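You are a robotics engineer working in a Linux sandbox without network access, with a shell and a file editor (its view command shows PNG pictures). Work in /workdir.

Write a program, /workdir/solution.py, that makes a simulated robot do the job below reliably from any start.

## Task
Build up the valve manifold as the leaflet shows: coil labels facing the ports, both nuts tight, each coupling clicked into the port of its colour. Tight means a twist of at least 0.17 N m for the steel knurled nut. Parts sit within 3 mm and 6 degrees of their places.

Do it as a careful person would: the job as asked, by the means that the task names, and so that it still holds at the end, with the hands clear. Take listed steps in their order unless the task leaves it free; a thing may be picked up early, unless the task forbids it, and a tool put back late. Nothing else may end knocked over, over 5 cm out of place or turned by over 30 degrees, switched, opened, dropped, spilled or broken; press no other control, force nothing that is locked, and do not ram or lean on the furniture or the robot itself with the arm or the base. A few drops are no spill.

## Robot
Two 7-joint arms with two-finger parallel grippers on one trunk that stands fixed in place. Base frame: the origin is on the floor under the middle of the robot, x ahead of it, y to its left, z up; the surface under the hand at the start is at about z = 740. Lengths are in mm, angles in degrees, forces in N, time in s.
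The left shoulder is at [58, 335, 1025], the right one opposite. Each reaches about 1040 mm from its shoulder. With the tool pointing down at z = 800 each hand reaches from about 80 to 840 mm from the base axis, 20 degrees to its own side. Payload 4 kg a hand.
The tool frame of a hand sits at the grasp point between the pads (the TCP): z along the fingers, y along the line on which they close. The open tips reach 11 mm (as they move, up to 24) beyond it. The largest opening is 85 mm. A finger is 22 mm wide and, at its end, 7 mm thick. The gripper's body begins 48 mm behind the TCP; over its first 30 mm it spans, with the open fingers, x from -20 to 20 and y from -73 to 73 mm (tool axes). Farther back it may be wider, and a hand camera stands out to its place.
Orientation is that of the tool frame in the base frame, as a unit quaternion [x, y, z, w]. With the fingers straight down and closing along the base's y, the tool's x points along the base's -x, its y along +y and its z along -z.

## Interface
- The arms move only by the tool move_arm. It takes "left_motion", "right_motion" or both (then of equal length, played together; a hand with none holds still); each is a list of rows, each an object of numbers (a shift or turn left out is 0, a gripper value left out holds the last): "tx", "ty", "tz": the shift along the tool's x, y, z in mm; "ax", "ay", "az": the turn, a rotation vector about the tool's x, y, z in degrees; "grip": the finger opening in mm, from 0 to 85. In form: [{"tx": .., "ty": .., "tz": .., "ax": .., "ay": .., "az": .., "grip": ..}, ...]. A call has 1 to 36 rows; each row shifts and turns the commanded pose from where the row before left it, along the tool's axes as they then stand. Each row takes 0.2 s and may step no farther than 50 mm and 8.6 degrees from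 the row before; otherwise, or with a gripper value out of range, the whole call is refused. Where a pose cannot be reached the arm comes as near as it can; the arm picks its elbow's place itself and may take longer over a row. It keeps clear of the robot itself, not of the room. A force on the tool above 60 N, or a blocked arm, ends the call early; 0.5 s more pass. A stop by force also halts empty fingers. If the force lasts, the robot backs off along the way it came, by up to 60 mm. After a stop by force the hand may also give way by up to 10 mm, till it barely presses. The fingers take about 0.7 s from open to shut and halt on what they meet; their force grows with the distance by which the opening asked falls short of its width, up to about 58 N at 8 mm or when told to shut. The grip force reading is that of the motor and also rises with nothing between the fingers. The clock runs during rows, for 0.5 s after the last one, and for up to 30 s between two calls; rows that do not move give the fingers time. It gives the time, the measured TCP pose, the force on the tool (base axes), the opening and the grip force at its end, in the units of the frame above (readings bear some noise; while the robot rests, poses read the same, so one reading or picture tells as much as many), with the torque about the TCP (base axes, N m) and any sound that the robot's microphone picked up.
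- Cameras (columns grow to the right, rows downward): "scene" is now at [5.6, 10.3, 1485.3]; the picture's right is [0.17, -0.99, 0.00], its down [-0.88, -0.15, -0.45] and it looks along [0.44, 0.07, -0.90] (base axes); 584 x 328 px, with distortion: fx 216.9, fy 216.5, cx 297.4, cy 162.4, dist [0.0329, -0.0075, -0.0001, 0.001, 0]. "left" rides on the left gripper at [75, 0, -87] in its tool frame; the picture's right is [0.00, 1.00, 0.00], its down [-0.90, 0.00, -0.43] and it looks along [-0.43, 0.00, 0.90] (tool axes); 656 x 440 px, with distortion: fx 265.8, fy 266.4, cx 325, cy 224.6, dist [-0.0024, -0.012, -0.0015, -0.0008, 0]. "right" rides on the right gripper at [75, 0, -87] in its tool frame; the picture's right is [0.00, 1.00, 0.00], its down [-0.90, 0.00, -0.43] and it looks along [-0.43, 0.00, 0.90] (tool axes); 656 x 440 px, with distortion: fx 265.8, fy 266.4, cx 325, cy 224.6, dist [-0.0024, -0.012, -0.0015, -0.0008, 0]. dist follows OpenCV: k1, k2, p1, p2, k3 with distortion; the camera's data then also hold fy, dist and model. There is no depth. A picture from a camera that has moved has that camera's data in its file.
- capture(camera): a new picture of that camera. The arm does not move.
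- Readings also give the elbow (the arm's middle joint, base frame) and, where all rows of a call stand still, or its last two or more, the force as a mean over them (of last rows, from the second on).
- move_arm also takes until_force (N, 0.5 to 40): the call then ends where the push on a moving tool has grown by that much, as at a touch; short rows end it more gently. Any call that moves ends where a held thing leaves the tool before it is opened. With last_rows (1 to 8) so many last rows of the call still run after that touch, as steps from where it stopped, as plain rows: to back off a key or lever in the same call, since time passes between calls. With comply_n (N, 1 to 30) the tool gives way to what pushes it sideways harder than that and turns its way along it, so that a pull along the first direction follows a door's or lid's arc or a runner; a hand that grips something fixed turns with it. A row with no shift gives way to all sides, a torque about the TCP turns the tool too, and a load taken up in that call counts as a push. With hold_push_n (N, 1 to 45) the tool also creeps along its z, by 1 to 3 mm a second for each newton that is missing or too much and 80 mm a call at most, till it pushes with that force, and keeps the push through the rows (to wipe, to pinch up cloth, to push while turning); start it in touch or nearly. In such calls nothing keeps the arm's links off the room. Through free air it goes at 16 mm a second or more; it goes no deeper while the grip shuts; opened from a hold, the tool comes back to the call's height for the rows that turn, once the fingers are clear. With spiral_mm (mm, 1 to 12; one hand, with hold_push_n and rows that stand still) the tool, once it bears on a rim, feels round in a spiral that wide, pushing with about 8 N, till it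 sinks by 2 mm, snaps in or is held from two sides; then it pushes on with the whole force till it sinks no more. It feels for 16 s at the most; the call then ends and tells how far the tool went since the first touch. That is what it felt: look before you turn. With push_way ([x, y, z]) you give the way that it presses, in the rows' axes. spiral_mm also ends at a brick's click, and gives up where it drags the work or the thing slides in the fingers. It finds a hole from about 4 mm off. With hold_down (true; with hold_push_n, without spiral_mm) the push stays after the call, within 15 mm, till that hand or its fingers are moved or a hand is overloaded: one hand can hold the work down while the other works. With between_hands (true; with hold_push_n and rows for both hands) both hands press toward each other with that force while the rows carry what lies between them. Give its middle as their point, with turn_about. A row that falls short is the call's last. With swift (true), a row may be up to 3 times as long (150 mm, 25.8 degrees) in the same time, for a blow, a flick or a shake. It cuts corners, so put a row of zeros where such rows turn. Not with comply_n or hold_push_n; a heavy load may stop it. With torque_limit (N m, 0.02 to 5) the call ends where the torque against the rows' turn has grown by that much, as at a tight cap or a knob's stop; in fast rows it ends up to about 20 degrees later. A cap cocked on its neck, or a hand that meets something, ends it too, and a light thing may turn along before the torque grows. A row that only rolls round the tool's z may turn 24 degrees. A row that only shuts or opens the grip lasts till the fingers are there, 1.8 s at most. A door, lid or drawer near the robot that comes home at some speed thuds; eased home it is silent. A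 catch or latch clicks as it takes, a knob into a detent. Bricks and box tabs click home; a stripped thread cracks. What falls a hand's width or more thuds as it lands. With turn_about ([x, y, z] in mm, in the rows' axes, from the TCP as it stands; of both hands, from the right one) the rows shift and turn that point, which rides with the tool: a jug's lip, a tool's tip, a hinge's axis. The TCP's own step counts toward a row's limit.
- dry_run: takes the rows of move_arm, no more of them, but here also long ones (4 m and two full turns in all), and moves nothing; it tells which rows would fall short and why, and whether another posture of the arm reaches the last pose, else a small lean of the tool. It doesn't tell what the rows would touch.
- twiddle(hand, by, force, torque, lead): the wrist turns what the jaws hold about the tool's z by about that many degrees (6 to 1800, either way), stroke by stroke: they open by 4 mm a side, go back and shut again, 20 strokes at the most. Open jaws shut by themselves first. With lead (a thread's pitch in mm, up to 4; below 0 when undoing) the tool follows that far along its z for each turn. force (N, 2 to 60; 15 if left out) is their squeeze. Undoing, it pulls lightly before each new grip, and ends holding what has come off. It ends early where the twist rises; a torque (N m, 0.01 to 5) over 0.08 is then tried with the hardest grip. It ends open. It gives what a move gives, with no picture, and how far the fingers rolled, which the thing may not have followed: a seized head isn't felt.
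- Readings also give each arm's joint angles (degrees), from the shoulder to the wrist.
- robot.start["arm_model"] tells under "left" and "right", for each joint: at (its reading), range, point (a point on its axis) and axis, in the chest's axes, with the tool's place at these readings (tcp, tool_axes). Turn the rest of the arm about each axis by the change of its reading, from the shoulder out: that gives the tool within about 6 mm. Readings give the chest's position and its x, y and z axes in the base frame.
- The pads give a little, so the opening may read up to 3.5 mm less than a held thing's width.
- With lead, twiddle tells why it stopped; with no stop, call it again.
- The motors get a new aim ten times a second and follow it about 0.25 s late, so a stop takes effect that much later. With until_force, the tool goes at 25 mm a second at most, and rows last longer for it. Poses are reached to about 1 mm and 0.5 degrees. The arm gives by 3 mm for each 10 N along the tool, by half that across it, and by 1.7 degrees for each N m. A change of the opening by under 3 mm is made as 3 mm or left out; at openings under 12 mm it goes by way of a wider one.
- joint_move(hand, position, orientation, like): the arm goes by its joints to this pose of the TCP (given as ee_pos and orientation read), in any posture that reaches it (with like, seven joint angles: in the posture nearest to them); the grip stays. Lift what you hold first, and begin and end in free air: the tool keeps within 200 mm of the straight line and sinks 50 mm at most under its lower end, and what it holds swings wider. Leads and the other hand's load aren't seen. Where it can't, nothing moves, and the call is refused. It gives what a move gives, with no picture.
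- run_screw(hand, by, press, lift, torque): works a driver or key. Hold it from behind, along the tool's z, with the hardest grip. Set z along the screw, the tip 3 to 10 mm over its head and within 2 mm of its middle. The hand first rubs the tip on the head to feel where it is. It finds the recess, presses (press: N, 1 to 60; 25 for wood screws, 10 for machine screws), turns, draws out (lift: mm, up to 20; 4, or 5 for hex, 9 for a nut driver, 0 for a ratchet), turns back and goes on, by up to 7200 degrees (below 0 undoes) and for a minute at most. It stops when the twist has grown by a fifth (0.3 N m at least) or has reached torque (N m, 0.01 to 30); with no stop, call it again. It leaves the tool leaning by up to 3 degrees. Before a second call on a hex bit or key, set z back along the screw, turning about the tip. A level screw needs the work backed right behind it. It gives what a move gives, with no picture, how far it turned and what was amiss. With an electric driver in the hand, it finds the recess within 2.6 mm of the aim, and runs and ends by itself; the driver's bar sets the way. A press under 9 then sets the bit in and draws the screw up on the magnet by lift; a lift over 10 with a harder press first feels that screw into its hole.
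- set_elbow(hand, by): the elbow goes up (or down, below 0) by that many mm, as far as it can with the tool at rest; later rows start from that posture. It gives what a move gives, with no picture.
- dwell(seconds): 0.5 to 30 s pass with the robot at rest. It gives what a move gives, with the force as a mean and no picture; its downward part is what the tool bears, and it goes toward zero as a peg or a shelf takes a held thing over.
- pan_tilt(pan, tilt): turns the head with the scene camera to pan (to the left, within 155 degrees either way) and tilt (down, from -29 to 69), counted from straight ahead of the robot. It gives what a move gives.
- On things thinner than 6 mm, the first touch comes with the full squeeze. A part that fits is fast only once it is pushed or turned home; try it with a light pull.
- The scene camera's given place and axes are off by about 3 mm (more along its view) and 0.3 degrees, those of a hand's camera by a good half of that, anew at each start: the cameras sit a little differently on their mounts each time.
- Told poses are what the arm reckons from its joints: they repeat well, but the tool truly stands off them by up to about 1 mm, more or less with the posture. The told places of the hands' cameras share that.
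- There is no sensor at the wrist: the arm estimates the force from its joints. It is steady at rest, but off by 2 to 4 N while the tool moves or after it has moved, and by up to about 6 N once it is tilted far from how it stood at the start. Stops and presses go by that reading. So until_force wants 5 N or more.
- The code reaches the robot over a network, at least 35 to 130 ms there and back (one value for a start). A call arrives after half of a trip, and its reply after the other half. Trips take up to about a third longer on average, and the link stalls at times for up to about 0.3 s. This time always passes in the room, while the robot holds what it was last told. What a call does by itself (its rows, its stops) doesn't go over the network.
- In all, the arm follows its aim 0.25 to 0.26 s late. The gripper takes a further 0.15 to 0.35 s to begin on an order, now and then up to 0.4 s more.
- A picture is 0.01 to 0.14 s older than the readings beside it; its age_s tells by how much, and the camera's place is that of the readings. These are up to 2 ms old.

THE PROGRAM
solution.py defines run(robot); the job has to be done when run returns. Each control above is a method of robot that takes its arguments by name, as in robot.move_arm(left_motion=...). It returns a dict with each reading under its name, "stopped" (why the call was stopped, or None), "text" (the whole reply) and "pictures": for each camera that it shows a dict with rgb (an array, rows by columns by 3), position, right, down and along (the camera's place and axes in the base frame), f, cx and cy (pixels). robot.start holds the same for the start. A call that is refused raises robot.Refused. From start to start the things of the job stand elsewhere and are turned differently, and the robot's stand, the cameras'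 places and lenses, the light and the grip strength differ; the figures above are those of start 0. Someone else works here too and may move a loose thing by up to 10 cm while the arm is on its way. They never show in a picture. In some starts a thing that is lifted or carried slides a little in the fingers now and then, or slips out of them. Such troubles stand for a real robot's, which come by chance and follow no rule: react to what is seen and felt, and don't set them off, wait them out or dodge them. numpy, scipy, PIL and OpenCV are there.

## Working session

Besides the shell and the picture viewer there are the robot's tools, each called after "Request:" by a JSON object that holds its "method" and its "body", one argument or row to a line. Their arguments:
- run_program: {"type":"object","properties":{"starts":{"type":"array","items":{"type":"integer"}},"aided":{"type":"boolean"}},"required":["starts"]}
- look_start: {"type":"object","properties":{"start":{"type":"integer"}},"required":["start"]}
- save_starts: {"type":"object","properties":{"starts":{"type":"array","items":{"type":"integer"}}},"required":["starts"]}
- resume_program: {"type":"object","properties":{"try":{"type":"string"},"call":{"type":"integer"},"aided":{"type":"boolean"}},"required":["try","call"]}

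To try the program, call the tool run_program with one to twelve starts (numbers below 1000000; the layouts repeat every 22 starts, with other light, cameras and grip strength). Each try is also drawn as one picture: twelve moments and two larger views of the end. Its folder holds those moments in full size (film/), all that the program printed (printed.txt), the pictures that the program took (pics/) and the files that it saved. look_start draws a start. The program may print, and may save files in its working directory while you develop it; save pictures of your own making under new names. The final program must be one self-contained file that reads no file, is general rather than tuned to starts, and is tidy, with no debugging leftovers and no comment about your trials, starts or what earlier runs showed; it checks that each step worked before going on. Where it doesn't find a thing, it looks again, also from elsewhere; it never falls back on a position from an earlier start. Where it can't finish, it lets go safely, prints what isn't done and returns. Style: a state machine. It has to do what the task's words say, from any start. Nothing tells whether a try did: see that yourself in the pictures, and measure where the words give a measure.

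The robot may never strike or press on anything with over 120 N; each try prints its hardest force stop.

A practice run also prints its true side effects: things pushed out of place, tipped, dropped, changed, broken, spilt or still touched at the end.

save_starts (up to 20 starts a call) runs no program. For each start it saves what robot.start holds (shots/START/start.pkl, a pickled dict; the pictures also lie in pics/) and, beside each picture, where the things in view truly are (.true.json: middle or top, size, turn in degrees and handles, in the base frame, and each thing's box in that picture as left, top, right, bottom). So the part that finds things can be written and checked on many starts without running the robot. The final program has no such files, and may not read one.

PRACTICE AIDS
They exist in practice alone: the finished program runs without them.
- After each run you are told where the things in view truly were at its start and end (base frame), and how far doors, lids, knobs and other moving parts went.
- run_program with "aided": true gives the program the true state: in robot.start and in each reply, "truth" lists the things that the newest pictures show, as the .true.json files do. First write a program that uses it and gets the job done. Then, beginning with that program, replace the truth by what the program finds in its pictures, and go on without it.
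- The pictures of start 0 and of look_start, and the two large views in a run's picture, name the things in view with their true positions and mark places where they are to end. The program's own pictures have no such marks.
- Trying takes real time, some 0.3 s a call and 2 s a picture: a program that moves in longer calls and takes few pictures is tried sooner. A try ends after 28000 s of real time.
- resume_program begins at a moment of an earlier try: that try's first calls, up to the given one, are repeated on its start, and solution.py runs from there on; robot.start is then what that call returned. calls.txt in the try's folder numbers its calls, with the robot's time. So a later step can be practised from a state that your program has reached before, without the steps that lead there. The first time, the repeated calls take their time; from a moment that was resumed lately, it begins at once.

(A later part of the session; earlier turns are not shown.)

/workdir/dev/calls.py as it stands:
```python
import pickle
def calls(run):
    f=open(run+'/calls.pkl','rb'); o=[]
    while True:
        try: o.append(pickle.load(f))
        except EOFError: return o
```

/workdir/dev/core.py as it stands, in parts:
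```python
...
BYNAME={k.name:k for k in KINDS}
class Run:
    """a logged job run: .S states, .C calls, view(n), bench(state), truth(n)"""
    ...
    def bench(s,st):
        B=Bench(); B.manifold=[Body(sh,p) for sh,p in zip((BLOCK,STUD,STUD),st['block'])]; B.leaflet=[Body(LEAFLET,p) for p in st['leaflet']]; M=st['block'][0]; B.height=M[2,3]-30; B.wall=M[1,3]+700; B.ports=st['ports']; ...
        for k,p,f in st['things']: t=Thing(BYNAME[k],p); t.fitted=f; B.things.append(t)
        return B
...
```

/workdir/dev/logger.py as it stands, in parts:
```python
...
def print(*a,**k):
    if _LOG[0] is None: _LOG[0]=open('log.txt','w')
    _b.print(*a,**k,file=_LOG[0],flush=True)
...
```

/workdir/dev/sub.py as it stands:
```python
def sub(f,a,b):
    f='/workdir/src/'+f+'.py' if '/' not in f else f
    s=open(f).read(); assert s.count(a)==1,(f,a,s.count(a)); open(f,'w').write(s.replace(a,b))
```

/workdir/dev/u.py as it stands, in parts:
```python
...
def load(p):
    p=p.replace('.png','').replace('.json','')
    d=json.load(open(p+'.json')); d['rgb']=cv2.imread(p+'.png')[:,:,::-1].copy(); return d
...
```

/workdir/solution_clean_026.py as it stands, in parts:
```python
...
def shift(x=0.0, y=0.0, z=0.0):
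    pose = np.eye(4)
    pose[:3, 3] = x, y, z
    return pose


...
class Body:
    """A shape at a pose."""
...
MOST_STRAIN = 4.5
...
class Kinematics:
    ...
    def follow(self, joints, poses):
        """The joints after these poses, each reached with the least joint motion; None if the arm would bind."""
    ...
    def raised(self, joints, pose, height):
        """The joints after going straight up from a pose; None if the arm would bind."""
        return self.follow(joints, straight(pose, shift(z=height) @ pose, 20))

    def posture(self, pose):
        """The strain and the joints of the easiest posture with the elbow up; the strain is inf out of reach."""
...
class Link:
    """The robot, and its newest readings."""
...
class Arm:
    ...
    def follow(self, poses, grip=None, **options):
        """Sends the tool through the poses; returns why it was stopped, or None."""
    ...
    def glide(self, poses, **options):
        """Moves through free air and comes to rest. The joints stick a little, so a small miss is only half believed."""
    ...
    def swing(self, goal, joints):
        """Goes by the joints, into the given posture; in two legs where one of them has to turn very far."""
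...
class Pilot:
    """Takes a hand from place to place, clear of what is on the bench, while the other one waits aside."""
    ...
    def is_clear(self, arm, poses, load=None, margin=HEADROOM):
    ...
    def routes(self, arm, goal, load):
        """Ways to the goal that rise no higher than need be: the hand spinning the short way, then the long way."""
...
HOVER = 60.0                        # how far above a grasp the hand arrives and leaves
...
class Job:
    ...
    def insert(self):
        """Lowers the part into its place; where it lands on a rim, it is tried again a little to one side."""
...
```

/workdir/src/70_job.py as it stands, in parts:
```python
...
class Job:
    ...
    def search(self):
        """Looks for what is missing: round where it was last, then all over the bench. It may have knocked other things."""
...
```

Request:
{"method": "run_program", "body": {
  "starts": [300,301,302,303,304,305,306,307,308,309,310,311]
}}

```text
start 300: the program ran to its end; ended at 1411 s after 578 calls; force stops 0; side effects: none; picture: runs/026_start300/film.png
truly, at the start (base frame, mm): valve plunger middle [545.0, 148.0, 758.0], turned 36.0 degrees; brass core tube middle [786.0, 49.0, 765.0], turned 6.0 degrees; black solenoid coil middle [720.0, -486.0, 758.0], turned -17.0 degrees; valve plunger middle [513.0, 156.0, 758.0], turned -112.0 degrees; brass core tube middle [508.0, -268.0, 765.0], turned -166.0 degrees; black solenoid coil middle [659.0, -608.0, 758.0], turned 6.0 degrees; valve plunger middle [769.0, -118.0, 758.0], turned 107.0 degrees; brass core tube middle [707.0, 9.0, 765.0], turned 118.0 degrees; black solenoid coil middle [585.0, -417.0, 758.0], turned -134.0 degrees; red clamp bar middle [724.0,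 -318.0, 746.0], turned -135.0 degrees; blue outlet coupling middle [598.0, 157.0, 748.0], turned 137.0 degrees; red outlet coupling middle [652.0, -88.0, 748.0], turned -26.0 degrees; green outlet coupling middle [710.0, -106.0, 748.0], turned 65.0 degrees; steel knurled nut middle [439.0, -123.0, 748.0], turned -132.0 degrees; steel knurled nut middle [595.0, -514.0, 748.0], turned 41.0 degrees; valve parts holder middle [555.0, 45.0, 749.0], turned -90.0 degrees
truly, at the end (base frame, mm): black solenoid coil middle [623.0, -210.0, 788.0], turned -90.0 degrees; brass core tube middle [617.0, -156.0, 790.0], turned -166.0 degrees; black solenoid coil middle [624.0, -264.0, 788.0], turned -90.0 degrees; brass core tube middle [617.0, -210.0, 790.0], turned 147.0 degrees; black solenoid coil middle [624.0, -156.0, 788.0], turned -90.0 degrees; red clamp bar middle [618.0, -211.0, 812.0], turned -90.0 degrees; blue outlet coupling middle [574.0, -156.0, 781.0], turned 170.0 degrees; red outlet coupling middle [573.0, -210.0, 781.0], turned -169.0 degrees; green outlet coupling middle [573.0, -264.0, 781.0], turned 103.0 degrees; steel knurled nut middle [617.0, -308.0, 826.0], turned 166.0 degrees; steel knurled nut middle [617.0, -112.0, 826.0], turned 79.0 degrees; valve parts holder middle [555.0, 45.0, 749.0], turned -90.0 degrees
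The manifold is built up.

start 301: the program ran to its end; ended at 1321 s after 557 calls; force stops 0; side effects: none; picture: runs/026_start301/film.png
truly, at the start (base frame, mm): valve plunger middle [719.0, -45.0, 758.0], turned -159.0 degrees; brass core tube middle [335.0, 74.0, 765.0], turned -131.0 degrees; black solenoid coil middle [691.0, -167.0, 758.0], turned 166.0 degrees; valve plunger middle [670.0, 162.0, 758.0], turned 150.0 degrees; brass core tube middle [651.0, 57.0, 765.0], turned -55.0 degrees; black solenoid coil middle [636.0, -361.0, 758.0], turned -128.0 degrees; valve plunger middle [477.0, -75.0, 758.0], turned 154.0 degrees; brass core tube middle [755.0, -15.0, 765.0], turned -154.0 degrees; black solenoid coil middle [756.0, -337.0, 758.0], turned 59.0 degrees; red clamp bar middle [525.0, -200.0, 746.0], turned -96.0 degrees; blue outlet coupling middle [482.0, 23.0, 748.0], turned -121.0 degrees; red outlet coupling middle [418.0, 114.0, 748.0], turned -5.0 degrees; green outlet coupling middle [735.0, 141.0, 748.0], turned 127.0 degrees; steel knurled nut middle [771.0, -256.0, 748.0], turned -177.0 degrees; steel knurled nut middle [454.0, -414.0, 748.0], turned 148.0 degrees; valve parts holder middle [555.0, 145.0, 749.0], turned -90.0 degrees
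truly, at the end (base frame, mm): black solenoid coil middle [624.0, -165.0, 788.0], turned -90.0 degrees; brass core tube middle [618.0, -56.0, 790.0], turned -55.0 degrees; black solenoid coil middle [624.0, -56.0, 788.0], turned -90.0 degrees; black solenoid coil middle [623.0, -110.0, 788.0], turned -90.0 degrees; red clamp bar middle [617.0, -111.0, 812.0], turned -90.0 degrees; blue outlet coupling middle [573.0, -56.0, 781.0], turned -180.0 degrees; red outlet coupling middle [573.0, -110.0, 781.0], turned 179.0 degrees; green outlet coupling middle [573.0, -164.0, 781.0], turned 102.0 degrees; steel knurled nut middle [617.0, -208.0, 826.0], turned -144.0 degrees; steel knurled nut middle [617.0, -12.0, 826.0], turned 177.0 degrees; valve parts holder middle [555.0, 145.0, 749.0], turned -90.0 degrees
The manifold is built up.

start 302: the program ran to its end; ended at 2519 s after 1449 calls; force stops 0; side effects: wv red on the floor; picture: runs/026_start302/film.png
truly, at the start (base frame, mm): valve plunger middle [462.0, 4.0, 758.0], turned -118.0 degrees; brass core tube middle [644.0, 6.0, 765.0], turned -16.0 degrees; black solenoid coil middle [367.0, -496.0, 758.0], turned 140.0 degrees; valve plunger middle [685.0, 45.0, 758.0], turned 118.0 degrees; brass core tube middle [788.0, -26.0, 765.0], turned 170.0 degrees; black solenoid coil middle [494.0, -384.0, 758.0], turned 137.0 degrees; valve plunger middle [677.0, 157.0, 758.0], turned 179.0 degrees; brass core tube middle [479.0, -308.0, 765.0], turned 130.0 degrees; black solenoid coil middle [686.0, -352.0, 758.0], turned -18.0 degrees; red clamp bar middle [691.0, -193.0, 746.0], turned 80.0 degrees; blue outlet coupling middle [356.0, 63.0, 748.0], turned 12.0 degrees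; red outlet coupling middle [710.0, -37.0, 748.0], turned 124.0 degrees; green outlet coupling middle [736.0, 50.0, 748.0], turned -76.0 degrees; steel knurled nut middle [508.0, -260.0, 748.0], turned 120.0 degrees; steel knurled nut middle [778.0, -192.0, 748.0], turned 143.0 degrees; valve parts holder middle [555.0, 45.0, 749.0], turned -90.0 degrees
truly, at the end (base frame, mm): brass core tube middle [617.0, -156.0, 790.0], turned -29.0 degrees; black solenoid coil middle [624.0, -265.0, 788.0], turned -90.0 degrees; black solenoid coil middle [623.0, -156.0, 788.0], turned -90.0 degrees; black solenoid coil middle [624.0, -210.0, 788.0], turned -90.0 degrees; red clamp bar middle [618.0, -210.0, 812.0], turned 90.0 degrees; blue outlet coupling middle [356.0, 63.0, 748.0], turned 12.0 degrees; green outlet coupling middle [573.0, -264.0, 781.0], turned -39.0 degrees; steel knurled nut middle [617.0, -112.0, 827.0], turned -158.0 degrees; steel knurled nut middle [617.0, -308.0, 826.0], turned 38.0 degrees; valve parts holder middle [555.0, 45.0, 749.0], turned -90.0 degrees
Hitch: the left hand was stopped: stopped (left hand): the held thing left the tool; the commanded pose is now the measured one
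Hitch: the green coupling is not where it was
Hitch: the left hand was stopped: stopped in row 7 (left hand): the held thing left the tool; the commanded pose is now the measured one
Hitch: no red coupling is found within reach
Hitch: no red coupling is found within reach
Hitch: no red coupling is found within reach
Hitch: no red coupling is found within reach
Hitch: no red coupling is found within reach
Hitch: no red coupling is found within reach
Hitch: no red coupling is found within reach
Hitch: no red coupling is found within reach
Hitch: no red coupling is found within reach
Hitch: no red coupling is found within reach
Not done: fit red coupling
Not done: click in red coupling
Not done: fit blue coupling
Not done: click in blue coupling
Not done: check the assembly

start 303: the program ran to its end; ended at 1274 s after 530 calls; force stops 0; side effects: none; picture: runs/026_start303/film.png
truly, at the start (base frame, mm): valve plunger middle [666.0, 28.0, 758.0], turned -59.0 degrees; brass core tube middle [654.0, 101.0, 765.0], turned 3.0 degrees; black solenoid coil middle [458.0, -127.0, 758.0], turned 12.0 degrees; valve plunger middle [500.0, 140.0, 758.0], turned -87.0 degrees; brass core tube middle [488.0, -250.0, 765.0], turned 145.0 degrees; black solenoid coil middle [617.0, -519.0, 758.0], turned 2.0 degrees; valve plunger middle [411.0, -144.0, 758.0], turned 165.0 degrees; brass core tube middle [777.0, 14.0, 765.0], turned 178.0 degrees; black solenoid coil middle [731.0, -420.0, 758.0], turned 24.0 degrees; red clamp bar middle [464.0, -430.0, 746.0], turned -152.0 degrees; blue outlet coupling middle [689.0, -42.0, 748.0], turned 29.0 degrees; red outlet coupling middle [432.0, -51.0, 748.0], turned -157.0 degrees; green outlet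 coupling middle [640.0, 167.0, 748.0], turned -68.0 degrees; steel knurled nut middle [705.0, -241.0, 748.0], turned -2.0 degrees; steel knurled nut middle [734.0, -305.0, 748.0], turned 90.0 degrees; valve parts holder middle [555.0, 45.0, 749.0], turned -90.0 degrees
truly, at the end (base frame, mm): brass core tube middle [617.0, -210.0, 790.0], turned -12.0 degrees; black solenoid coil middle [624.0, -156.0, 788.0], turned -90.0 degrees; black solenoid coil middle [624.0, -210.0, 788.0], turned -90.0 degrees; brass core tube middle [617.0, -264.0, 790.0], turned 44.0 degrees; black solenoid coil middle [624.0, -264.0, 788.0], turned -91.0 degrees; red clamp bar middle [617.0, -210.0, 812.0], turned -90.0 degrees; blue outlet coupling middle [573.0, -156.0, 781.0], turned -40.0 degrees; red outlet coupling middle [573.0, -210.0, 781.0], turned -180.0 degrees; green outlet coupling middle [573.0, -264.0, 781.0], turned 180.0 degrees; steel knurled nut middle [617.0, -308.0, 826.0], turned -128.0 degrees; steel knurled nut middle [617.0, -112.0, 827.0], turned 177.0 degrees; valve parts holder middle [555.0, 45.0, 749.0], turned -90.0 degrees
Hitch: the plunger is not where it was
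The manifold is built up.

start 304: the program ran to its end; ended at 1422 s after 598 calls; force stops 0; side effects: none; picture: runs/026_start304/film.png
truly, at the start (base frame, mm): valve plunger middle [411.0, -86.0, 758.0], turned 17.0 degrees; brass core tube middle [389.0, 33.0, 765.0], turned 129.0 degrees; black solenoid coil middle [500.0, -49.0, 758.0], turned 157.0 degrees; valve plunger middle [707.0, -175.0, 758.0], turned -59.0 degrees; brass core tube middle [547.0, -110.0, 765.0], turned -5.0 degrees; black solenoid coil middle [546.0, -370.0, 758.0], turned 86.0 degrees; valve plunger middle [702.0, 68.0, 745.0], turned 101.0 degrees; brass core tube middle [635.0, -343.0, 765.0], turned -133.0 degrees; black solenoid coil middle [791.0, -430.0, 758.0], turned 25.0 degrees; red clamp bar middle [749.0, -107.0, 746.0], turned 89.0 degrees; blue outlet coupling middle [610.0, 242.0, 748.0], turned -126.0 degrees; red outlet coupling middle [573.0, -166.0, 748.0], turned 33.0 degrees; green outlet coupling middle [732.0, 98.0, 748.0], turned 104.0 degrees; steel knurled nut middle [735.0, -365.0, 748.0], turned -78.0 degrees; steel knurled nut middle [807.0, -344.0, 748.0], turned 43.0 degrees; valve parts holder middle [624.0, 107.0, 749.0], turned -71.0 degrees
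truly, at the end (base frame, mm): brass core tube middle [668.0, -214.0, 790.0], turned 85.0 degrees; black solenoid coil middle [673.0, -106.0, 788.0], turned -90.0 degrees; brass core tube middle [667.0, -160.0, 790.0], turned -21.0 degrees; black solenoid coil middle [674.0, -160.0, 788.0], turned -90.0 degrees; brass core tube middle [667.0, -106.0, 790.0], turned -103.0 degrees; black solenoid coil middle [674.0, -214.0, 788.0], turned -90.0 degrees; red clamp bar middle [668.0, -160.0, 812.0], turned 90.0 degrees; blue outlet coupling middle [623.0, -106.0, 781.0], turned 179.0 degrees; red outlet coupling middle [623.0, -160.0, 781.0], turned 167.0 degrees; green outlet coupling middle [624.0, -214.0, 781.0], turned -101.0 degrees; steel knurled nut middle [667.0, -62.0, 826.0], turned -58.0 degrees; steel knurled nut middle [667.0, -258.0, 827.0], turned 71.0 degrees; valve parts holder middle [624.0, 107.0, 749.0], turned -71.0 degrees
The manifold is built up.

start 305: the program ran to its end; ended at 1687 s after 749 calls; force stops 0; side effects: none; picture: runs/026_start305/film.png
truly, at the start (base frame, mm): valve plunger middle [438.0, 1.0, 758.0], turned 154.0 degrees; brass core tube middle [341.0, -137.0, 765.0], turned 163.0 degrees; black solenoid coil middle [698.0, -403.0, 758.0], turned 96.0 degrees; valve plunger middle [514.0, 204.0, 758.0], turned 74.0 degrees; brass core tube middle [709.0, 111.0, 765.0], turned -43.0 degrees; black solenoid coil middle [645.0, -604.0, 758.0], turned -137.0 degrees; valve plunger middle [551.0, 144.0, 758.0], turned -7.0 degrees; brass core tube middle [535.0, -199.0, 765.0], turned -44.0 degrees; black solenoid coil middle [502.0, -396.0, 758.0], turned -82.0 degrees; red clamp bar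 middle [734.0, -225.0, 746.0], turned -95.0 degrees; blue outlet coupling middle [430.0, -209.0, 748.0], turned 143.0 degrees; red outlet coupling middle [481.0, -305.0, 748.0], turned -177.0 degrees; green outlet coupling middle [661.0, -82.0, 748.0], turned -175.0 degrees; steel knurled nut middle [384.0, -447.0, 748.0], turned 66.0 degrees; steel knurled nut middle [592.0, -430.0, 748.0], turned -62.0 degrees; valve parts holder middle [555.0, 45.0, 749.0], turned -90.0 degrees
truly, at the end (base frame, mm): brass core tube middle [617.0, -156.0, 790.0], turned 94.0 degrees; black solenoid coil middle [623.0, -211.0, 788.0], turned -90.0 degrees; brass core tube middle [617.0, -211.0, 790.0], turned -57.0 degrees; black solenoid coil middle [623.0, -264.0, 788.0], turned -90.0 degrees; brass core tube middle [617.0, -264.0, 790.0], turned -104.0 degrees; black solenoid coil middle [624.0, -156.0, 788.0], turned -91.0 degrees; red clamp bar middle [617.0, -210.0, 812.0], turned -91.0 degrees; blue outlet coupling middle [573.0, -156.0, 781.0], turned -101.0 degrees; red outlet coupling middle [573.0, -210.0, 781.0], turned -101.0 degrees; green outlet coupling middle [573.0, -264.0, 781.0], turned -168.0 degrees; steel knurled nut middle [617.0, -112.0, 827.0], turned 65.0 degrees; steel knurled nut middle [617.0, -308.0, 826.0], turned -98.0 degrees; valve parts holder middle [555.0, 45.0, 749.0], turned -90.0 degrees
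Hitch: the left hand was stopped: stopped in row 7 (left hand): the held thing left the tool; the commanded pose is now the measured one
Hitch: the right hand was stopped: stopped in row 6 (right hand): the held thing left the tool; the commanded pose is now the measured one
Hitch: joint_move was refused: it found no way there; nothing moved
Hitch: the blue coupling is not where it was
The manifold is built up.

start 306: the program ran to its end; ended at 1499 s after 681 calls; force stops 0; side effects: none; picture: runs/026_start306/film.png
truly, at the start (base frame, mm): valve plunger middle [714.0, 67.0, 758.0], turned 116.0 degrees; brass core tube middle [487.0, -46.0, 765.0], turned 0.0 degrees; black solenoid coil middle [826.0, -252.0, 758.0], turned 27.0 degrees; valve plunger middle [462.0, 2.0, 758.0], turned 128.0 degrees; brass core tube middle [796.0, -116.0, 765.0], turned -80.0 degrees; black solenoid coil middle [424.0, -360.0, 758.0], turned -147.0 degrees; valve plunger middle [656.0, 215.0, 758.0], turned -80.0 degrees; brass core tube middle [587.0, -213.0, 765.0], turned 97.0 degrees; black solenoid coil middle [591.0, -356.0, 758.0], turned -51.0 degrees; red clamp bar middle [732.0, -231.0, 746.0], turned 82.0 degrees; blue outlet coupling middle [790.0, 89.0, 748.0], turned -144.0 degrees; red outlet coupling middle [812.0, -184.0, 748.0], turned -37.0 degrees; green outlet coupling middle [450.0, 83.0, 748.0], turned 31.0 degrees; steel knurled nut middle [524.0, -224.0, 748.0], turned -177.0 degrees; steel knurled nut middle [595.0, -567.0, 748.0], turned 64.0 degrees; valve parts holder middle [605.0, 95.0, 749.0], turned -90.0 degrees
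truly, at the end (base frame, mm): brass core tube middle [668.0, -106.0, 790.0], turned -16.0 degrees; black solenoid coil middle [673.0, -214.0, 788.0], turned -90.0 degrees; brass core tube middle [667.0, -160.0, 790.0], turned -65.0 degrees; black solenoid coil middle [673.0, -160.0, 788.0], turned -90.0 degrees; black solenoid coil middle [674.0, -106.0, 788.0], turned -90.0 degrees; red clamp bar middle [667.0, -160.0, 812.0], turned 90.0 degrees; blue outlet coupling middle [623.0, -107.0, 781.0], turned 101.0 degrees; red outlet coupling middle [623.0, -160.0, 781.0], turned 102.0 degrees; green outlet coupling middle [623.0, -214.0, 781.0], turned 179.0 degrees; steel knurled nut middle [667.0, -258.0, 826.0], turned 165.0 degrees; steel knurled nut middle [667.0, -62.0, 827.0], turned 100.0 degrees; valve parts holder middle [605.0, 95.0, 749.0], turned -90.0 degrees
Hitch: the nut is not where it was
Hitch: joint_move was refused: it found no way there; nothing moved
Hitch: the blue coupling is not where it was
The manifold is built up.

start 307: the program ran to its end; ended at 1742 s after 793 calls; force stops 0; side effects: none; picture: runs/026_start307/film.png
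truly, at the start (base frame, mm): valve plunger middle [623.0, -278.0, 758.0], turned -87.0 degrees; brass core tube middle [731.0, 120.0, 765.0], turned 153.0 degrees; black solenoid coil middle [531.0, -50.0, 758.0], turned 161.0 degrees; valve plunger middle [551.0, 11.0, 758.0], turned 120.0 degrees; brass core tube middle [454.0, 58.0, 765.0], turned 143.0 degrees; black solenoid coil middle [549.0, -262.0, 758.0], turned 100.0 degrees; valve plunger middle [661.0, 166.0, 758.0], turned 55.0 degrees; brass core tube middle [536.0, -133.0, 765.0], turned -5.0 degrees; black solenoid coil middle [744.0, -546.0, 758.0], turned -171.0 degrees; red clamp bar middle [825.0, -240.0, 746.0], turned -99.0 degrees; blue outlet coupling middle [735.0, -53.0, 748.0], turned 113.0 degrees; red outlet coupling middle [602.0, -112.0, 748.0], turned -119.0 degrees; green outlet coupling middle [791.0, -11.0, 748.0], turned -41.0 degrees; steel knurled nut middle [614.0, -512.0, 748.0], turned 6.0 degrees; steel knurled nut middle [763.0, -226.0, 748.0], turned 120.0 degrees; valve parts holder middle [655.0, 45.0, 749.0], turned -90.0 degrees
truly, at the end (base frame, mm): black solenoid coil middle [723.0, -210.0, 788.0], turned -90.0 degrees; black solenoid coil middle [723.0, -265.0, 788.0], turned -90.0 degrees; black solenoid coil middle [724.0, -156.0, 788.0], turned -90.0 degrees; red clamp bar middle [717.0, -210.0, 812.0], turned -90.0 degrees; blue outlet coupling middle [672.0, -156.0, 781.0], turned 101.0 degrees; red outlet coupling middle [674.0, -210.0, 781.0], turned 101.0 degrees; green outlet coupling middle [673.0, -264.0, 781.0], turned 174.0 degrees; steel knurled nut middle [717.0, -308.0, 826.0], turned -81.0 degrees; steel knurled nut middle [717.0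, -112.0, 827.0], turned -122.0 degrees
Hitch: the right hand was stopped: stopped in row 4 (right hand): the held thing left the tool; the commanded pose is now the measured one
Hitch: the right hand was stopped: stopped in row 5 (right hand): the held thing left the tool; the commanded pose is now the measured one
Hitch: the nut has slid in the fingers
The manifold is built up.

start 308: the program ran to its end; ended at 1346 s after 568 calls; force stops 0; side effects: none; picture: runs/026_start308/film.png
truly, at the start (base frame, mm): valve plunger middle [488.0, -152.0, 758.0], turned 24.0 degrees; brass core tube middle [417.0, 117.0, 765.0], turned 82.0 degrees; black solenoid coil middle [652.0, -322.0, 758.0], turned -7.0 degrees; valve plunger middle [625.0, 49.0, 758.0], turned 47.0 degrees; brass core tube middle [427.0, 0.0, 765.0], turned 38.0 degrees; black solenoid coil middle [458.0, -354.0, 758.0], turned 10.0 degrees; valve plunger middle [519.0, -90.0, 758.0], turned -125.0 degrees; brass core tube middle [472.0, 32.0, 765.0], turned 2.0 degrees; black solenoid coil middle [421.0, -99.0, 758.0], turned 101.0 degrees; red clamp bar middle [736.0, -33.0, 746.0], turned -91.0 degrees; blue outlet coupling middle [675.0, 199.0, 748.0], turned 142.0 degrees; red outlet coupling middle [624.0, 133.0, 748.0], turned -93.0 degrees; green outlet coupling middle [464.0, 305.0, 748.0], turned -61.0 degrees; steel knurled nut middle [479.0, -28.0, 748.0], turned 47.0 degrees; steel knurled nut middle [630.0, -475.0, 748.0], turned 13.0 degrees; valve parts holder middle [555.0, 145.0, 749.0], turned -90.0 degrees
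truly, at the end (base frame, mm): brass core tube middle [618.0, -164.0, 790.0], turned 52.0 degrees; black solenoid coil middle [624.0, -56.0, 788.0], turned -90.0 degrees; black solenoid coil middle [625.0, -164.0, 788.0], turned -90.0 degrees; brass core tube middle [617.0, -56.0, 790.0], turned -27.0 degrees; black solenoid coil middle [624.0, -110.0, 788.0], turned -90.0 degrees; red clamp bar middle [618.0, -110.0, 812.0], turned -90.0 degrees; blue outlet coupling middle [574.0, -56.0, 781.0], turned 102.0 degrees; red outlet coupling middle [573.0, -110.0, 781.0], turned 179.0 degrees; green outlet coupling middle [574.0, -164.0, 781.0], turned -179.0 degrees; steel knurled nut middle [617.0, -208.0, 826.0], turned 3.0 degrees; steel knurled nut middle [617.0, -12.0, 827.0], turned 75.0 degrees; valve parts holder middle [555.0, 145.0, 749.0], turned -90.0 degrees
Hitch: the coil is not where it was
The manifold is built up.

start 309: the program ran to its end; ended at 1496 s after 562 calls; force stops 0; side effects: none; picture: runs/026_start309/film.png
truly, at the start (base frame, mm): valve plunger middle [739.0, 188.0, 758.0], turned -39.0 degrees; brass core tube middle [678.0, 122.0, 765.0], turned 19.0 degrees; black solenoid coil middle [681.0, -342.0, 758.0], turned 12.0 degrees; valve plunger middle [627.0, 180.0, 758.0], turned 164.0 degrees; brass core tube middle [439.0, -85.0, 765.0], turned -50.0 degrees; black solenoid coil middle [754.0, -127.0, 758.0], turned 137.0 degrees; valve plunger middle [456.0, -140.0, 758.0], turned -70.0 degrees; brass core tube middle [500.0, -138.0, 765.0], turned 81.0 degrees; black solenoid coil middle [583.0, -298.0, 758.0], turned 32.0 degrees; red clamp bar middle [672.0, -18.0, 746.0], turned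 82.0 degrees; blue outlet coupling middle [373.0, 105.0, 748.0], turned -112.0 degrees; red outlet coupling middle [454.0, -212.0, 748.0], turned 5.0 degrees; green outlet coupling middle [531.0, -16.0, 748.0], turned -115.0 degrees; steel knurled nut middle [755.0, 29.0, 748.0], turned 171.0 degrees; steel knurled nut middle [646.0, -455.0, 748.0], turned 73.0 degrees; valve parts holder middle [555.0, 145.0, 749.0], turned -90.0 degrees
truly, at the end (base frame, mm): black solenoid coil middle [624.0, -56.0, 788.0], turned -91.0 degrees; brass core tube middle [617.0, -110.0, 790.0], turned -61.0 degrees; black solenoid coil middle [624.0, -164.0, 788.0], turned -90.0 degrees; brass core tube middle [617.0, -56.0, 790.0], turned 81.0 degrees; black solenoid coil middle [623.0, -110.0, 788.0], turned -91.0 degrees; red clamp bar middle [617.0, -111.0, 812.0], turned 90.0 degrees; blue outlet coupling middle [573.0, -56.0, 781.0], turned 180.0 degrees; red outlet coupling middle [573.0, -110.0, 781.0], turned -180.0 degrees; green outlet coupling middle [573.0, -164.0, 781.0], turned -103.0 degrees; steel knurled nut middle [617.0, -208.0, 826.0], turned 90.0 degrees; steel knurled nut middle [617.0, -12.0, 826.0], turned 131.0 degrees; valve parts holder middle [555.0, 145.0, 749.0], turned -90.0 degrees
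The manifold is built up.

start 310: the program ran to its end; ended at 1630 s after 723 calls; force stops 0; side effects: none; picture: runs/026_start310/film.png
truly, at the start (base frame, mm): valve plunger middle [792.0, -33.0, 758.0], turned -159.0 degrees; brass core tube middle [757.0, -125.0, 765.0], turned 73.0 degrees; black solenoid coil middle [602.0, -415.0, 758.0], turned -43.0 degrees; valve plunger middle [550.0, 169.0, 758.0], turned 108.0 degrees; brass core tube middle [630.0, 78.0, 765.0], turned -169.0 degrees; black solenoid coil middle [743.0, -458.0, 758.0], turned -71.0 degrees; valve plunger middle [464.0, -72.0, 758.0], turned 137.0 degrees; brass core tube middle [820.0, 108.0, 765.0], turned -74.0 degrees; black solenoid coil middle [754.0, -324.0, 758.0], turned 57.0 degrees; red clamp bar middle [438.0, -212.0, 746.0], turned 128.0 degrees; blue outlet coupling middle [604.0, -36.0, 748.0], turned -98.0 degrees; red outlet coupling middle [668.0, -218.0, 748.0], turned -40.0 degrees; green outlet coupling middle [698.0, -45.0, 748.0], turned 54.0 degrees; steel knurled nut middle [340.0, -419.0, 748.0], turned 57.0 degrees; steel knurled nut middle [757.0, -173.0, 748.0], turned -52.0 degrees; valve parts holder middle [555.0, 45.0, 749.0], turned -90.0 degrees
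truly, at the end (base frame, mm): brass core tube middle [617.0, -156.0, 790.0], turned 88.0 degrees; black solenoid coil middle [624.0, -156.0, 788.0], turned -90.0 degrees; brass core tube middle [618.0, -210.0, 790.0], turned 117.0 degrees; black solenoid coil middle [624.0, -210.0, 788.0], turned -90.0 degrees; black solenoid coil middle [623.0, -264.0, 788.0], turned -90.0 degrees; red clamp bar middle [618.0, -209.0, 812.0], turned 90.0 degrees; blue outlet coupling middle [573.0, -156.0, 781.0], turned 79.0 degrees; red outlet coupling middle [574.0, -210.0, 781.0], turned 124.0 degrees; green outlet coupling middle [574.0, -264.0, 781.0], turned 168.0 degrees; steel knurled nut middle [617.0, -112.0, 827.0], turned 68.0 degrees; steel knurled nut middle [617.0, -308.0, 826.0], turned -132.0 degrees; valve parts holder middle [555.0, 45.0, 749.0], turned -90.0 degrees
Hitch: the nut is not where it was
Hitch: the left hand was stopped: stopped (left hand): the held thing left the tool; the commanded pose is now the measured one
Hitch: joint_move was refused: it found no way there; nothing moved
The manifold is built up.

start 311: the program ran to its end; ended at 2693 s after 1335 calls; force stops 0; side effects: none; picture: runs/026_start311/film.png
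truly, at the start (base frame, mm): valve plunger middle [390.0, 43.0, 758.0], turned 82.0 degrees; brass core tube middle [774.0, -102.0, 765.0], turned 8.0 degrees; black solenoid coil middle [453.0, -142.0, 758.0], turned -19.0 degrees; valve plunger middle [605.0, 247.0, 763.0], turned 125.0 degrees; brass core tube middle [485.0, 27.0, 765.0], turned 54.0 degrees; black solenoid coil middle [707.0, -404.0, 758.0], turned -169.0 degrees; valve plunger middle [541.0, 66.0, 758.0], turned 47.0 degrees; brass core tube middle [528.0, -50.0, 765.0], turned 111.0 degrees; black solenoid coil middle [495.0, -431.0, 758.0], turned -158.0 degrees; red clamp bar middle [695.0, -30.0, 746.0], turned 101.0 degrees; blue outlet coupling middle [459.0, 166.0, 748.0], turned 27.0 degrees; red outlet coupling middle [616.0, 107.0, 748.0], turned 86.0 degrees; green outlet coupling middle [484.0, 284.0, 748.0], turned 119.0 degrees; steel knurled nut middle [555.0, -410.0, 748.0], turned 170.0 degrees; steel knurled nut middle [686.0, -237.0, 748.0], turned 40.0 degrees; valve parts holder middle [612.0, 195.0, 749.0], turned -108.0 degrees
truly, at the end (base frame, mm): brass core tube middle [617.0, -164.0, 790.0], turned -65.0 degrees; black solenoid coil middle [624.0, -110.0, 788.0], turned -90.0 degrees; brass core tube middle [617.0, -56.0, 790.0], turned 53.0 degrees; black solenoid coil middle [623.0, -56.0, 788.0], turned -90.0 degrees; brass core tube middle [617.0, -110.0, 790.0], turned 109.0 degrees; black solenoid coil middle [624.0, -164.0, 788.0], turned -90.0 degrees; red clamp bar middle [618.0, -110.0, 812.0], turned 90.0 degrees; blue outlet coupling middle [573.0, -56.0, 781.0], turned -179.0 degrees; red outlet coupling middle [574.0, -110.0, 781.0], turned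 125.0 degrees; green outlet coupling middle [574.0, -164.0, 781.0], turned 180.0 degrees; steel knurled nut middle [617.0, -208.0, 826.0], turned 110.0 degrees; steel knurled nut middle [617.0, -12.0, 827.0], turned 164.0 degrees; valve parts holder middle [612.0, 195.0, 749.0], turned -108.0 degrees
Hitch: the right hand was stopped: stopped in row 5 (right hand): the held thing left the tool; the commanded pose is now the measured one
Hitch: the right hand was stopped: stopped in row 6 (right hand): the held thing left the tool; the commanded pose is now the measured one
Hitch: joint_move was refused: it found no way there; nothing moved
Hitch: the left hand was stopped: stopped in row 7 (left hand): the held thing left the tool; the commanded pose is now the measured one
Hitch: joint_move was refused: it found no way there; nothing moved
Hitch: no coil is found within reach
Hitch: the coil does not go into its place
Hitch: the right hand was stopped: stopped (right hand): the held thing left the tool; the commanded pose is now the measured one
Hitch: the right hand was stopped: stopped in row 25 (right hand): the held thing left the tool; the commanded pose is now the measured one
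The manifold is built up.
```

```bash
cd /workdir; ls runs/026_start302 runs/026_start302/film; grep -v "s move_arm$\|s capture$" runs/026_start302/calls.txt | grep -v twiddle | tail -22; cat runs/026_start302/pics/$(ls runs/026_start302/pics | sed -n 21p)
```

```text
runs/026_start302:
calls.txt
film
film.png
pics
printed.txt
solution.py

runs/026_start302/film:
00_0s.png
01_46s.png
02_126s.png
03_202s.png
04_327s.png
05_501s.png
06_926s.png
07_1143s.png
08_1409s.png
09_1733s.png
10_2134s.png
11_2519s.png
942 1863.7 s joint_move
966 1889.6 s joint_move
974 1900.0 s joint_move
996 1925.8 s joint_move
1042 1987.2 s joint_move
1086 2032.3 s joint_move
1128 2088.7 s joint_move
1132 2095.3 s joint_move
1145 2125.7 s joint_move
1146 2133.9 s joint_move
1232 2237.6 s joint_move
1240 2247.4 s joint_move
1279 2298.5 s joint_move
1296 2322.6 s joint_move
1320 2348.8 s joint_move
1328 2359.4 s joint_move
1362 2397.3 s joint_move
1375 2422.5 s joint_move
1383 2433.2 s joint_move
1400 2458.5 s joint_move
1422 2483.4 s joint_move
1432 2495.6 s joint_move
{"position": [473.8, -513.0, 986.4], "right": [0.8424, 0.5388, 0.0047], "down": [0.4841, -0.7607, 0.4325], "along": [0.2366, -0.362, -0.9016], "f": 265.8, "cx": 325.0, "cy": 224.6, "fy": 266.4, "dist": [-0.0024, -0.012, -0.0015, -0.0008, 0], "model": "radial", "age_s": 0.052}
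```

```bash
cd /workdir; python3 - <<'E'
import json,glob
L=[l.split() for l in open('runs/026_start302/calls.txt') if l[0].isdigit()]
pics=sorted([p for p in glob.glob('runs/026_start302/pics/*.json') if '/000_' not in p],key=lambda p:int(p.split('/')[-1].split('_')[0]))
caps=[int(l[0]) for l in L if l[3]=='capture']; P=dict(zip(caps,pics))
out=[]
for l in L:
    n=int(l[0])
    if 1225<float(l[1])<1400: out.append(f"{n}@{float(l[1]):.0f}"+(P[n].split('_')[-1][0]+str([round(x) for x in json.load(open(P[n]))['position']]).replace(' ','') if n in P else l[3][0]))
print(' '.join(out))
E
```

```text
478@1226m 479@1228m 480@1229m 481@1230m 482@1232m 483@1232l[516,-263,971] 484@1234m 485@1242j 486@1243m 487@1247m 488@1247r[646,-262,976] 489@1249m 490@1251m 491@1252m 492@1253m 493@1254m 494@1255m 495@1256m 496@1256m 497@1257m 498@1258m 499@1259m 500@1260m 501@1260m 502@1261m 503@1262m 504@1263m 505@1264m 506@1266m 507@1267m 508@1267r[648,-263,964] 509@1273m 510@1278m 511@1278l[641,42,884] 512@1281m 513@1283j 514@1286m 515@1286l[629,-3,893] 516@1288m 517@1289l[636,-85,889] 518@1290m 519@1290l[697,-62,865] 520@1298m 521@1298l[736,-72,932] 522@1301m 523@1301l[736,-72,898] 524@1303m 525@1303l[736,-71,872] 526@1304m 527@1306m 528@1309m 529@1316j 530@1318m 531@1319m 532@1327m 533@1327l[297,50,968] 534@1329m 535@1329l[384,68,968] 536@1331m 537@1336j 538@1337m 539@1343m 540@1343r[381,-92,968] 541@1345m 542@1345r[294,-76,968] 543@1347m 544@1347r[437,-20,968] 545@1353m 546@1353r[608,-128,962] 547@1355m 548@1355r[554,-141,962] 549@1357m 550@1357r[590,-288,961] 551@1359m 552@1359r[594,-278,968] 553@1362m 554@1363m 555@1370j 556@1372m 557@1372l[398,259,967] 558@1374m 559@1374l[282,263,968] 560@1376m 561@1376l[280,136,968] 562@1378m 563@1378l[394,127,968] 564@1379m 565@1380l[510,121,968]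 566@1381m 567@1381l[625,117,968] 568@1383m 569@1383l[686,129,947] 570@1385m 571@1385l[688,260,946] 572@1387m 573@1387l[630,256,968] 574@1389m 575@1389l[514,257,967] 576@1394m 577@1396m 578@1397r[325,-576,967] 579@1398m 580@1398r[431,-579,968]
```

```bash
cd /workdir; cat > dev/t_carry.py <<'E'
import re,glob,sys,collections
import numpy as np
rows=[]
for f in sorted(sum([glob.glob(f'runs/{r}_*/log.txt') for r in sys.argv[1:]],[])):
    st=None; cur=None
    for l in open(f):
        if l.startswith(' plan'): plan=l
        if l.startswith('=='):
            st=l.split()[1]
            if st=='carry': cur=dict(run=f.split('/')[1][9:],kind=l.split()[-1],home='home=True' in plan,arm='L' if ' left ' in plan else 'R',jm=0,z=0,t0=t,t=0,j0=j,y0=yaw,p0=p,slip=0); rows.append(cur)
        m=re.search(r' t=([\d.]+).* p=(\[[^]]*\]) yaw=(\S+) tilt=(\S+).* j=(\[[^]]*\])',l)
        if m:
            t,p,yaw,j=float(m[1]),eval(m[2]),(round(float(m[3])),round(float(m[4]))),m[5]
            if st=='carry': cur['jm']+='joint_move' in l; cur['z']=max(cur['z'],p[2]); cur['t']=t-cur['t0']; cur['j1']=j; cur['y1']=yaw; cur['p1']=p; cur['slip']|='left the tool' in l
G=collections.defaultdict(list)
for r in rows: G[r['kind'],r['arm'],r['home']].append(r)
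for k,v in sorted(G.items()): print(*k,len(v),'jm',sum(r['jm']>0 for r in v),'t %.1f'%np.mean([r['t'] for r in v]),'slips',sum(r['slip'] for r in v))
print(len(rows),sum(r['jm']>0 for r in rows))
for r in [r for r in rows if r['jm']][::4]: print(r['run'],r['kind'][:4],r['arm'],r['jm'],np.intp(r['p0'][:2]),r['y0'],r['j0'],'->',np.intp(r['p1'][:2]),r['y1'],r['j1'])
E
python3 dev/t_carry.py 021 022
```

```text
bar L True 2 jm 0 t 2.8 slips 0
bar R False 1 jm 0 t 4.3 slips 0
bar R True 21 jm 1 t 2.8 slips 0
coil L True 3 jm 0 t 3.6 slips 0
coil R False 10 jm 1 t 4.0 slips 0
coil R True 66 jm 0 t 4.4 slips 0
coupling L False 16 jm 6 t 6.3 slips 0
coupling L True 63 jm 29 t 10.8 slips 0
coupling R False 11 jm 2 t 5.9 slips 0
coupling R True 21 jm 9 t 8.2 slips 1
nut L True 1 jm 0 t 1.9 slips 0
nut R False 2 jm 0 t 5.3 slips 0
nut R True 45 jm 0 t 3.2 slips 0
plunger L False 4 jm 0 t 3.2 slips 0
plunger L True 28 jm 2 t 4.4 slips 1
plunger R False 3 jm 1 t 4.7 slips 0
plunger R True 44 jm 0 t 2.8 slips 0
tube L False 1 jm 0 t 2.4 slips 0
tube L True 17 jm 0 t 3.2 slips 0
tube R False 4 jm 0 t 3.8 slips 0
tube R True 52 jm 0 t 2.8 slips 0
415 51
200 plun R 1 [ 543 -414] (45, 0) [22,46,54,95,-42,61,-89] -> [360 -31] (-270, 0) [46,30,1,107,-1,42,-133]
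202 coup R 1 [ 514 -148] (68, 30) [18,36,18,116,-72,40,-55] -> [ 439 -220] (-160, 0) [16,14,1,97,0,69,4]
205 coup L 2 [698  43] (-112, 30) [14,72,10,28,-39,88,-74] -> [ 602 -155] (-180, 60) [61,57,1,82,88,48,-130]
208 coup L 2 [377  82] (1, 45) [16,59,-17,74,-7,89,152] -> [ 554 -263] (0, 45) [60,63,-14,53,65,60,83]
209 coup L 2 [648 154] (75, 30) [21,61,-23,59,49,80,54] -> [ 554 -213] (-180, 60) [61,61,-13,74,90,62,-126]
210 coup L 1 [746 127] (-224, 15) [9,58,-10,55,2,54,29] -> [455 -34] (-150, 15) [51,42,0,89,21,48,-95]
211 coup R 1 [ 469 -158] (-81, 45) [-43,68,-65,105,20,40,81] -> [ 440 -219] (-160, 0) [15,14,-1,97,0,69,4]
212 coup L 2 [375  79] (0, 45) [17,59,-16,74,-8,89,152] -> [ 556 -264] (0, 45) [60,64,-14,52,65,61,84]
214 coup L 1 [705 -30] (-234, 15) [30,62,12,47,-20,60,37] -> [413 -18] (-150, 15) [53,39,0,97,22,44,-100]
217 coup L 2 [456  62] (-150, 30) [31,51,21,80,-37,78,-28] -> [ 554 -262] (-180, 60) [63,66,-14,61,86,65,-117]
218 coil R 1 [ 823 -245] (-62, 45) [23,76,3,26,43,78,86] -> [380 -92] (-60, 45) [53,46,-16,100,47,76,23]
218 coup L 2 [460  34] (61, 45) [-9,57,-36,91,-18,52,117] -> [ 605 -106] (0, 45) [50,49,-4,84,72,40,71]
221 coup L 2 [379 120] (68, 45) [-10,44,-16,115,-44,48,146] -> [554 -56] (0, 45) [52,43,-4,100,81,38,58]
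```

```bash
cd /workdir; cat dev/fake.py | head -30; cat dev/t_sw.py | head -14; grep -h -B1 "joint_move.*left the tool" runs/0*/log.txt | grep -oE "like: \[[^]]*\]|j=\[[^]]*\]" | paste - - -; grep -h -B1 " joint_move" runs/022*/log.txt | python3 -c "
import sys,re,numpy as np
o=[];p=None
for l in sys.stdin:
    m=re.search(r' t=([\d.]+).* ([lr]) \{.* j=(\[[^]]*\])',l)
    if m and p and 'joint_move' in l and p[2]==m[2]: o.append((int(np.abs(np.subtract(eval(m[3]),eval(p[3]))).max()),round(float(m[1])-float(p[1]),1)))
    p=m
print(sorted(o)[::12])"
```

```text
# kinematic stand-in for the robot, to try motion logic offline
import pickle
class Fake:
    class Refused(Exception): pass
    def __init__(s,n):
        s.start=pickle.load(open(f'/workdir/shots/{n}/start.pkl','rb')); s.r={k:v for k,v in s.start.items() if k!='pictures'}; L=Link(s); s.a={h:Arm(L,h) for h in ('left','right')}; s.T={h:a.pose for h,a in s.a.items()}; s.q={h:a.joints for h,a in s.a.items()}; s.rows=0; s.calls=0; s.swings=0
    def out(s,h):
        s.calls+=1; s.r.update({h+'_ee_pos':s.T[h][:3,3].round(1).tolist(),h+'_orientation':Rotation.from_matrix(s.T[h][:3,:3]).as_quat().tolist(),h+'_joint angles':s.q[h].round(1).tolist(),'stopped':None,'text':''}); return dict(s.r)
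    def move_arm(s,**k):
        h='left' if 'left_motion' in k else 'right'
        for r in k[h+'_motion']:
            v=np.array([r.get(x,0) for x in ROW_KEYS],float); assert norm(v[:3])<=50 and norm(v[3:])<=8.6,v
            s.T[h]=s.T[h]@twist(v); q=s.a[h].kinematics.follow(s.q[h],[s.T[h]]); s.rows+=1
            if q is None: print('BIND',h,s.q[h].round(),s.T[h][:3,3]); q=s.a[h].kinematics.posture(s.T[h])[1]
            s.q[h]=q
            if 'grip' in r: s.r[h+'_opening']=r['grip']
        return s.out(h)
    def joint_move(s,hand,position,orientation,like):
        T=shift(*position); T[:3,:3]=Rotation.from_quat(orientation).as_matrix(); s.T[hand]=T; s.q[hand]=np.array(like); s.swings+=1; return s.out(hand)
    def capture(s,camera): return dict(pictures={camera:s.start['pictures'][camera]},text='')
from core import *
exec(open('dev/fake.py').read())
for run in sorted(glob.glob(sys.argv[1]+'*')):
    R=Run(run)
    for i,st in enumerate(R.S[:-1]):
        if st['state']!='carry': continue
        n0,n1=st['n'],R.S[i+1]['n']; h=st['arm']
        if not any(c[0]=='joint_move' and c[1]['hand']==h for c in R.C[n0+1:n1+1]): continue
        class F: start=R.R[n0]
        L=Link(F); arms=[Arm(L,'left'),Arm(L,'right')]; B=R.bench(st); P=Pilot(arms,B); arm=arms[h=='right']; K=arm.kinematics
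        goal=R.pose(n1,h); load=Body(BYNAME[st['thing'][0]].shape,st['load']); pose=shift(z=-HOVER)@goal
        o=[]
        for route in P.routes(arm,goal,load):
            j=arm.joints; full=route+straight(goal,pose,20)
like: [16.89,14.15,0.0,96.85,-0.0,69.0,3.09]	j=[18,14,2,97,0,69,4]	like: [59.02,56.67,-17.89,45.06,60.66,70.07,95.74]
j=[19,23,-2,85,2,77,20]	j=[34,29,4,101,-65,44,105]	like: [16.9,14.2,0.0,96.8,0.0,68.98,3.1]
j=[21,13,0,100,0,63,7]		
[(15, 1.6), (25, 2.0), (29, 2.2), (32, 2.2), (36, 2.5), (45, 2.9), (59, 3.6), (72, 4.2), (81, 4.8), (91, 5.9), (108, 6.2), (112, 6.4), (117, 7.2), (122, 7.3), (128, 7.7), (138, 8.1), (151, 8.4), (170, 9.3)]
```

```bash
cd /workdir; cat > /tmp/e.py <<'E'
import sys; sys.path.insert(0,'/workdir/dev')
from sub import sub
sub('55_travel','''                return arm.glide(route, grip=grip)
        return self.change_posture''','''                return arm.glide(route, grip=grip)
        for route in self.routes(arm, goal, load) if load else ():
            legs = self.legs(arm, route, posture, load)
            if legs:
                with suppress(Refusal):
                    for leg in legs:
                        arm.swing(*leg)
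                    return None
                break
        return self.change_posture''')
sub('55_travel','''    def climb(self''','''    def can_swing(self, arm, first, last, load, margin=HEADROOM):
        """Whether the arm keeps to its lane, and the hand clear of things, on the way from one posture to another."""
        steps = np.linspace(first, last, 3 + int(np.abs(last - first).max() / 6))
        sweep, _, places = map(np.array, zip(*map(arm.kinematics.forward, steps)))
        sag, stray = sweep[[0, -1], 2, 3].min() - sweep[:, 2, 3].min(), arm.kinematics.stray(places).max(1)
        return sag < 40 and stray.max() <= max(0, stray[0] + 3) and self.is_clear(arm, sweep, load, margin)

    def legs(self, arm, route, posture, load):
        """The route as short swings that end in this posture, so that a part can't fall far; None if there are no such."""
        kinematics, poses = arm.kinematics, route[::-4][::-1]
        postures = [arm.joints]
        for pose in poses:
            strain, joints = (0, posture) if pose is poses[-1] else kinematics.posture(pose)
            joints = kinematics.follow(joints, [pose]) if strain < 2 * MOST_STRAIN else None
            if joints is None or np.abs(joints - postures[-1]).max() > 100 or not self.can_swing(arm, postures[-1], joints, load, 12):
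                return None
            postures.append(joints)
        return list(zip(poses, postures[1:]))

    def climb(self''')
sub('55_travel','''        sweep, _, places = map(np.array, zip(*map(arm.kinematics.forward, np.linspace(first, last, 25))))
        sag, stray = sweep[[0, -1], 2, 3].min() - sweep[:, 2, 3].min(), arm.kinematics.stray(places).max(1)
        if sag < 40 and stray.max() <= max(0, stray[0] + 3) and self.is_clear(arm, sweep, load):
''','''        if self.can_swing(arm, first, last, load):
''')
E
python3 /tmp/e.py
cat > dev/t_legs.py <<'E'
from core import *
ok=0;N=0
for run in sorted(sum([glob.glob('runs/'+a+'*') for a in sys.argv[1:]],[])):
    R=Run(run)
    for i,st in enumerate(R.S[:-1]):
        if st['state']!='carry': continue
        n0,n1=st['n'],R.S[i+1]['n']; h=st['arm']
        if not any(c[0]=='joint_move' and c[1]['hand']==h for c in R.C[n0+1:n1+1]) or R.S[i+1]['state']=='recover': continue
        class F: start=R.R[n0]
        L=Link(F); arms=[Arm(L,'left'),Arm(L,'right')]; B=R.bench(st); P=Pilot(arms,B); arm=arms[h=='right']; K=arm.kinematics
        goal=R.pose(n1,h); load=Body(BYNAME[st['thing'][0]].shape,st['load']); pose=shift(z=-HOVER)@goal
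        post=K.raised(K.posture(pose)[1],pose,HOVER); why=[]; N+=1
        for route in P.routes(arm,goal,load):
            legs=P.legs(arm,route,post,load)
            if legs: break
            prev=arm.joints; poses=route[::-4][::-1]
            for k,p in enumerate(poses):
                s,j=(0,post) if p is poses[-1] else K.posture(p)
                j2=K.follow(j,[p]) if s<9 else None
                w='strain%.0f'%s if s>=9 else 'follow' if j2 is None else 'jump' if np.abs(j2-prev).max()>100 else 'stray' if not P.can_swing(arm,prev,j2,load,-100) else 'clear' if not P.can_swing(arm,prev,j2,load,12) else None
                if w: why.append(f'{w}@{k}/{len(poses)}'); break
                prev=j2
        if legs:
            ok+=1; J=[arm.joints]+[l[1] for l in legs]; d=np.abs(np.diff(J,axis=0)).max(1)
            print(f'ok{len(legs)}:{d.max():.0f}/{d.sum():.0f}/z{max(l[0][2,3] for l in legs):.0f}',end=' ')
        else: print('\n',run[-3:],n0,h,st['thing'][0],why)
print('\n',ok,N)
E
python3 dev/t_legs.py 021 022
```

```text
ok4:54/102/z846 ok4:41/129/z865 ok4:75/189/z865 ok4:73/205/z865 ok2:24/47/z893 ok5:35/136/z866 ok4:34/89/z865 ok5:58/151/z909 ok5:65/159/z865 ok6:36/127/z911 
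 207 457 left red coupling ['jump@2/5', 'jump@6/12']
ok4:41/98/z864 ok4:35/109/z885 ok8:35/237/z858 ok6:43/196/z910 ok6:43/171/z862 ok4:59/142/z862 ok5:29/132/z825 ok4:46/132/z827 ok3:31/74/z846 
 210 543 left blue coupling ['jump@2/6', 'jump@4/11']

 211 374 right green coupling ['jump@3/6', 'jump@4/10']
ok5:41/145/z862 
 212 167 left plunger ['jump@2/5', 'jump@7/12']
ok4:41/97/z864 ok3:36/91/z825 ok4:29/97/z825 
 214 421 left green coupling ['jump@3/6', 'jump@6/11']
ok4:42/138/z847 ok5:37/106/z866 ok7:28/175/z862 
 216 542 left blue coupling ['clear@2/5', 'jump@5/13']
ok5:52/145/z862 
 217 513 left red coupling ['jump@2/6', 'jump@2/12']
ok5:48/133/z863 ok4:31/88/z887 ok7:35/176/z863 ok3:62/98/z828 ok5:86/177/z865 
 220 360 left green coupling ['jump@2/6', 'jump@4/10']

 220 412 left red coupling ['jump@3/6', 'jump@4/11']
ok5:99/174/z864 ok5:100/200/z865 ok4:42/106/z866 
 226 411 left green coupling ['strain11@2/6', 'jump@3/11']

 35 45
```

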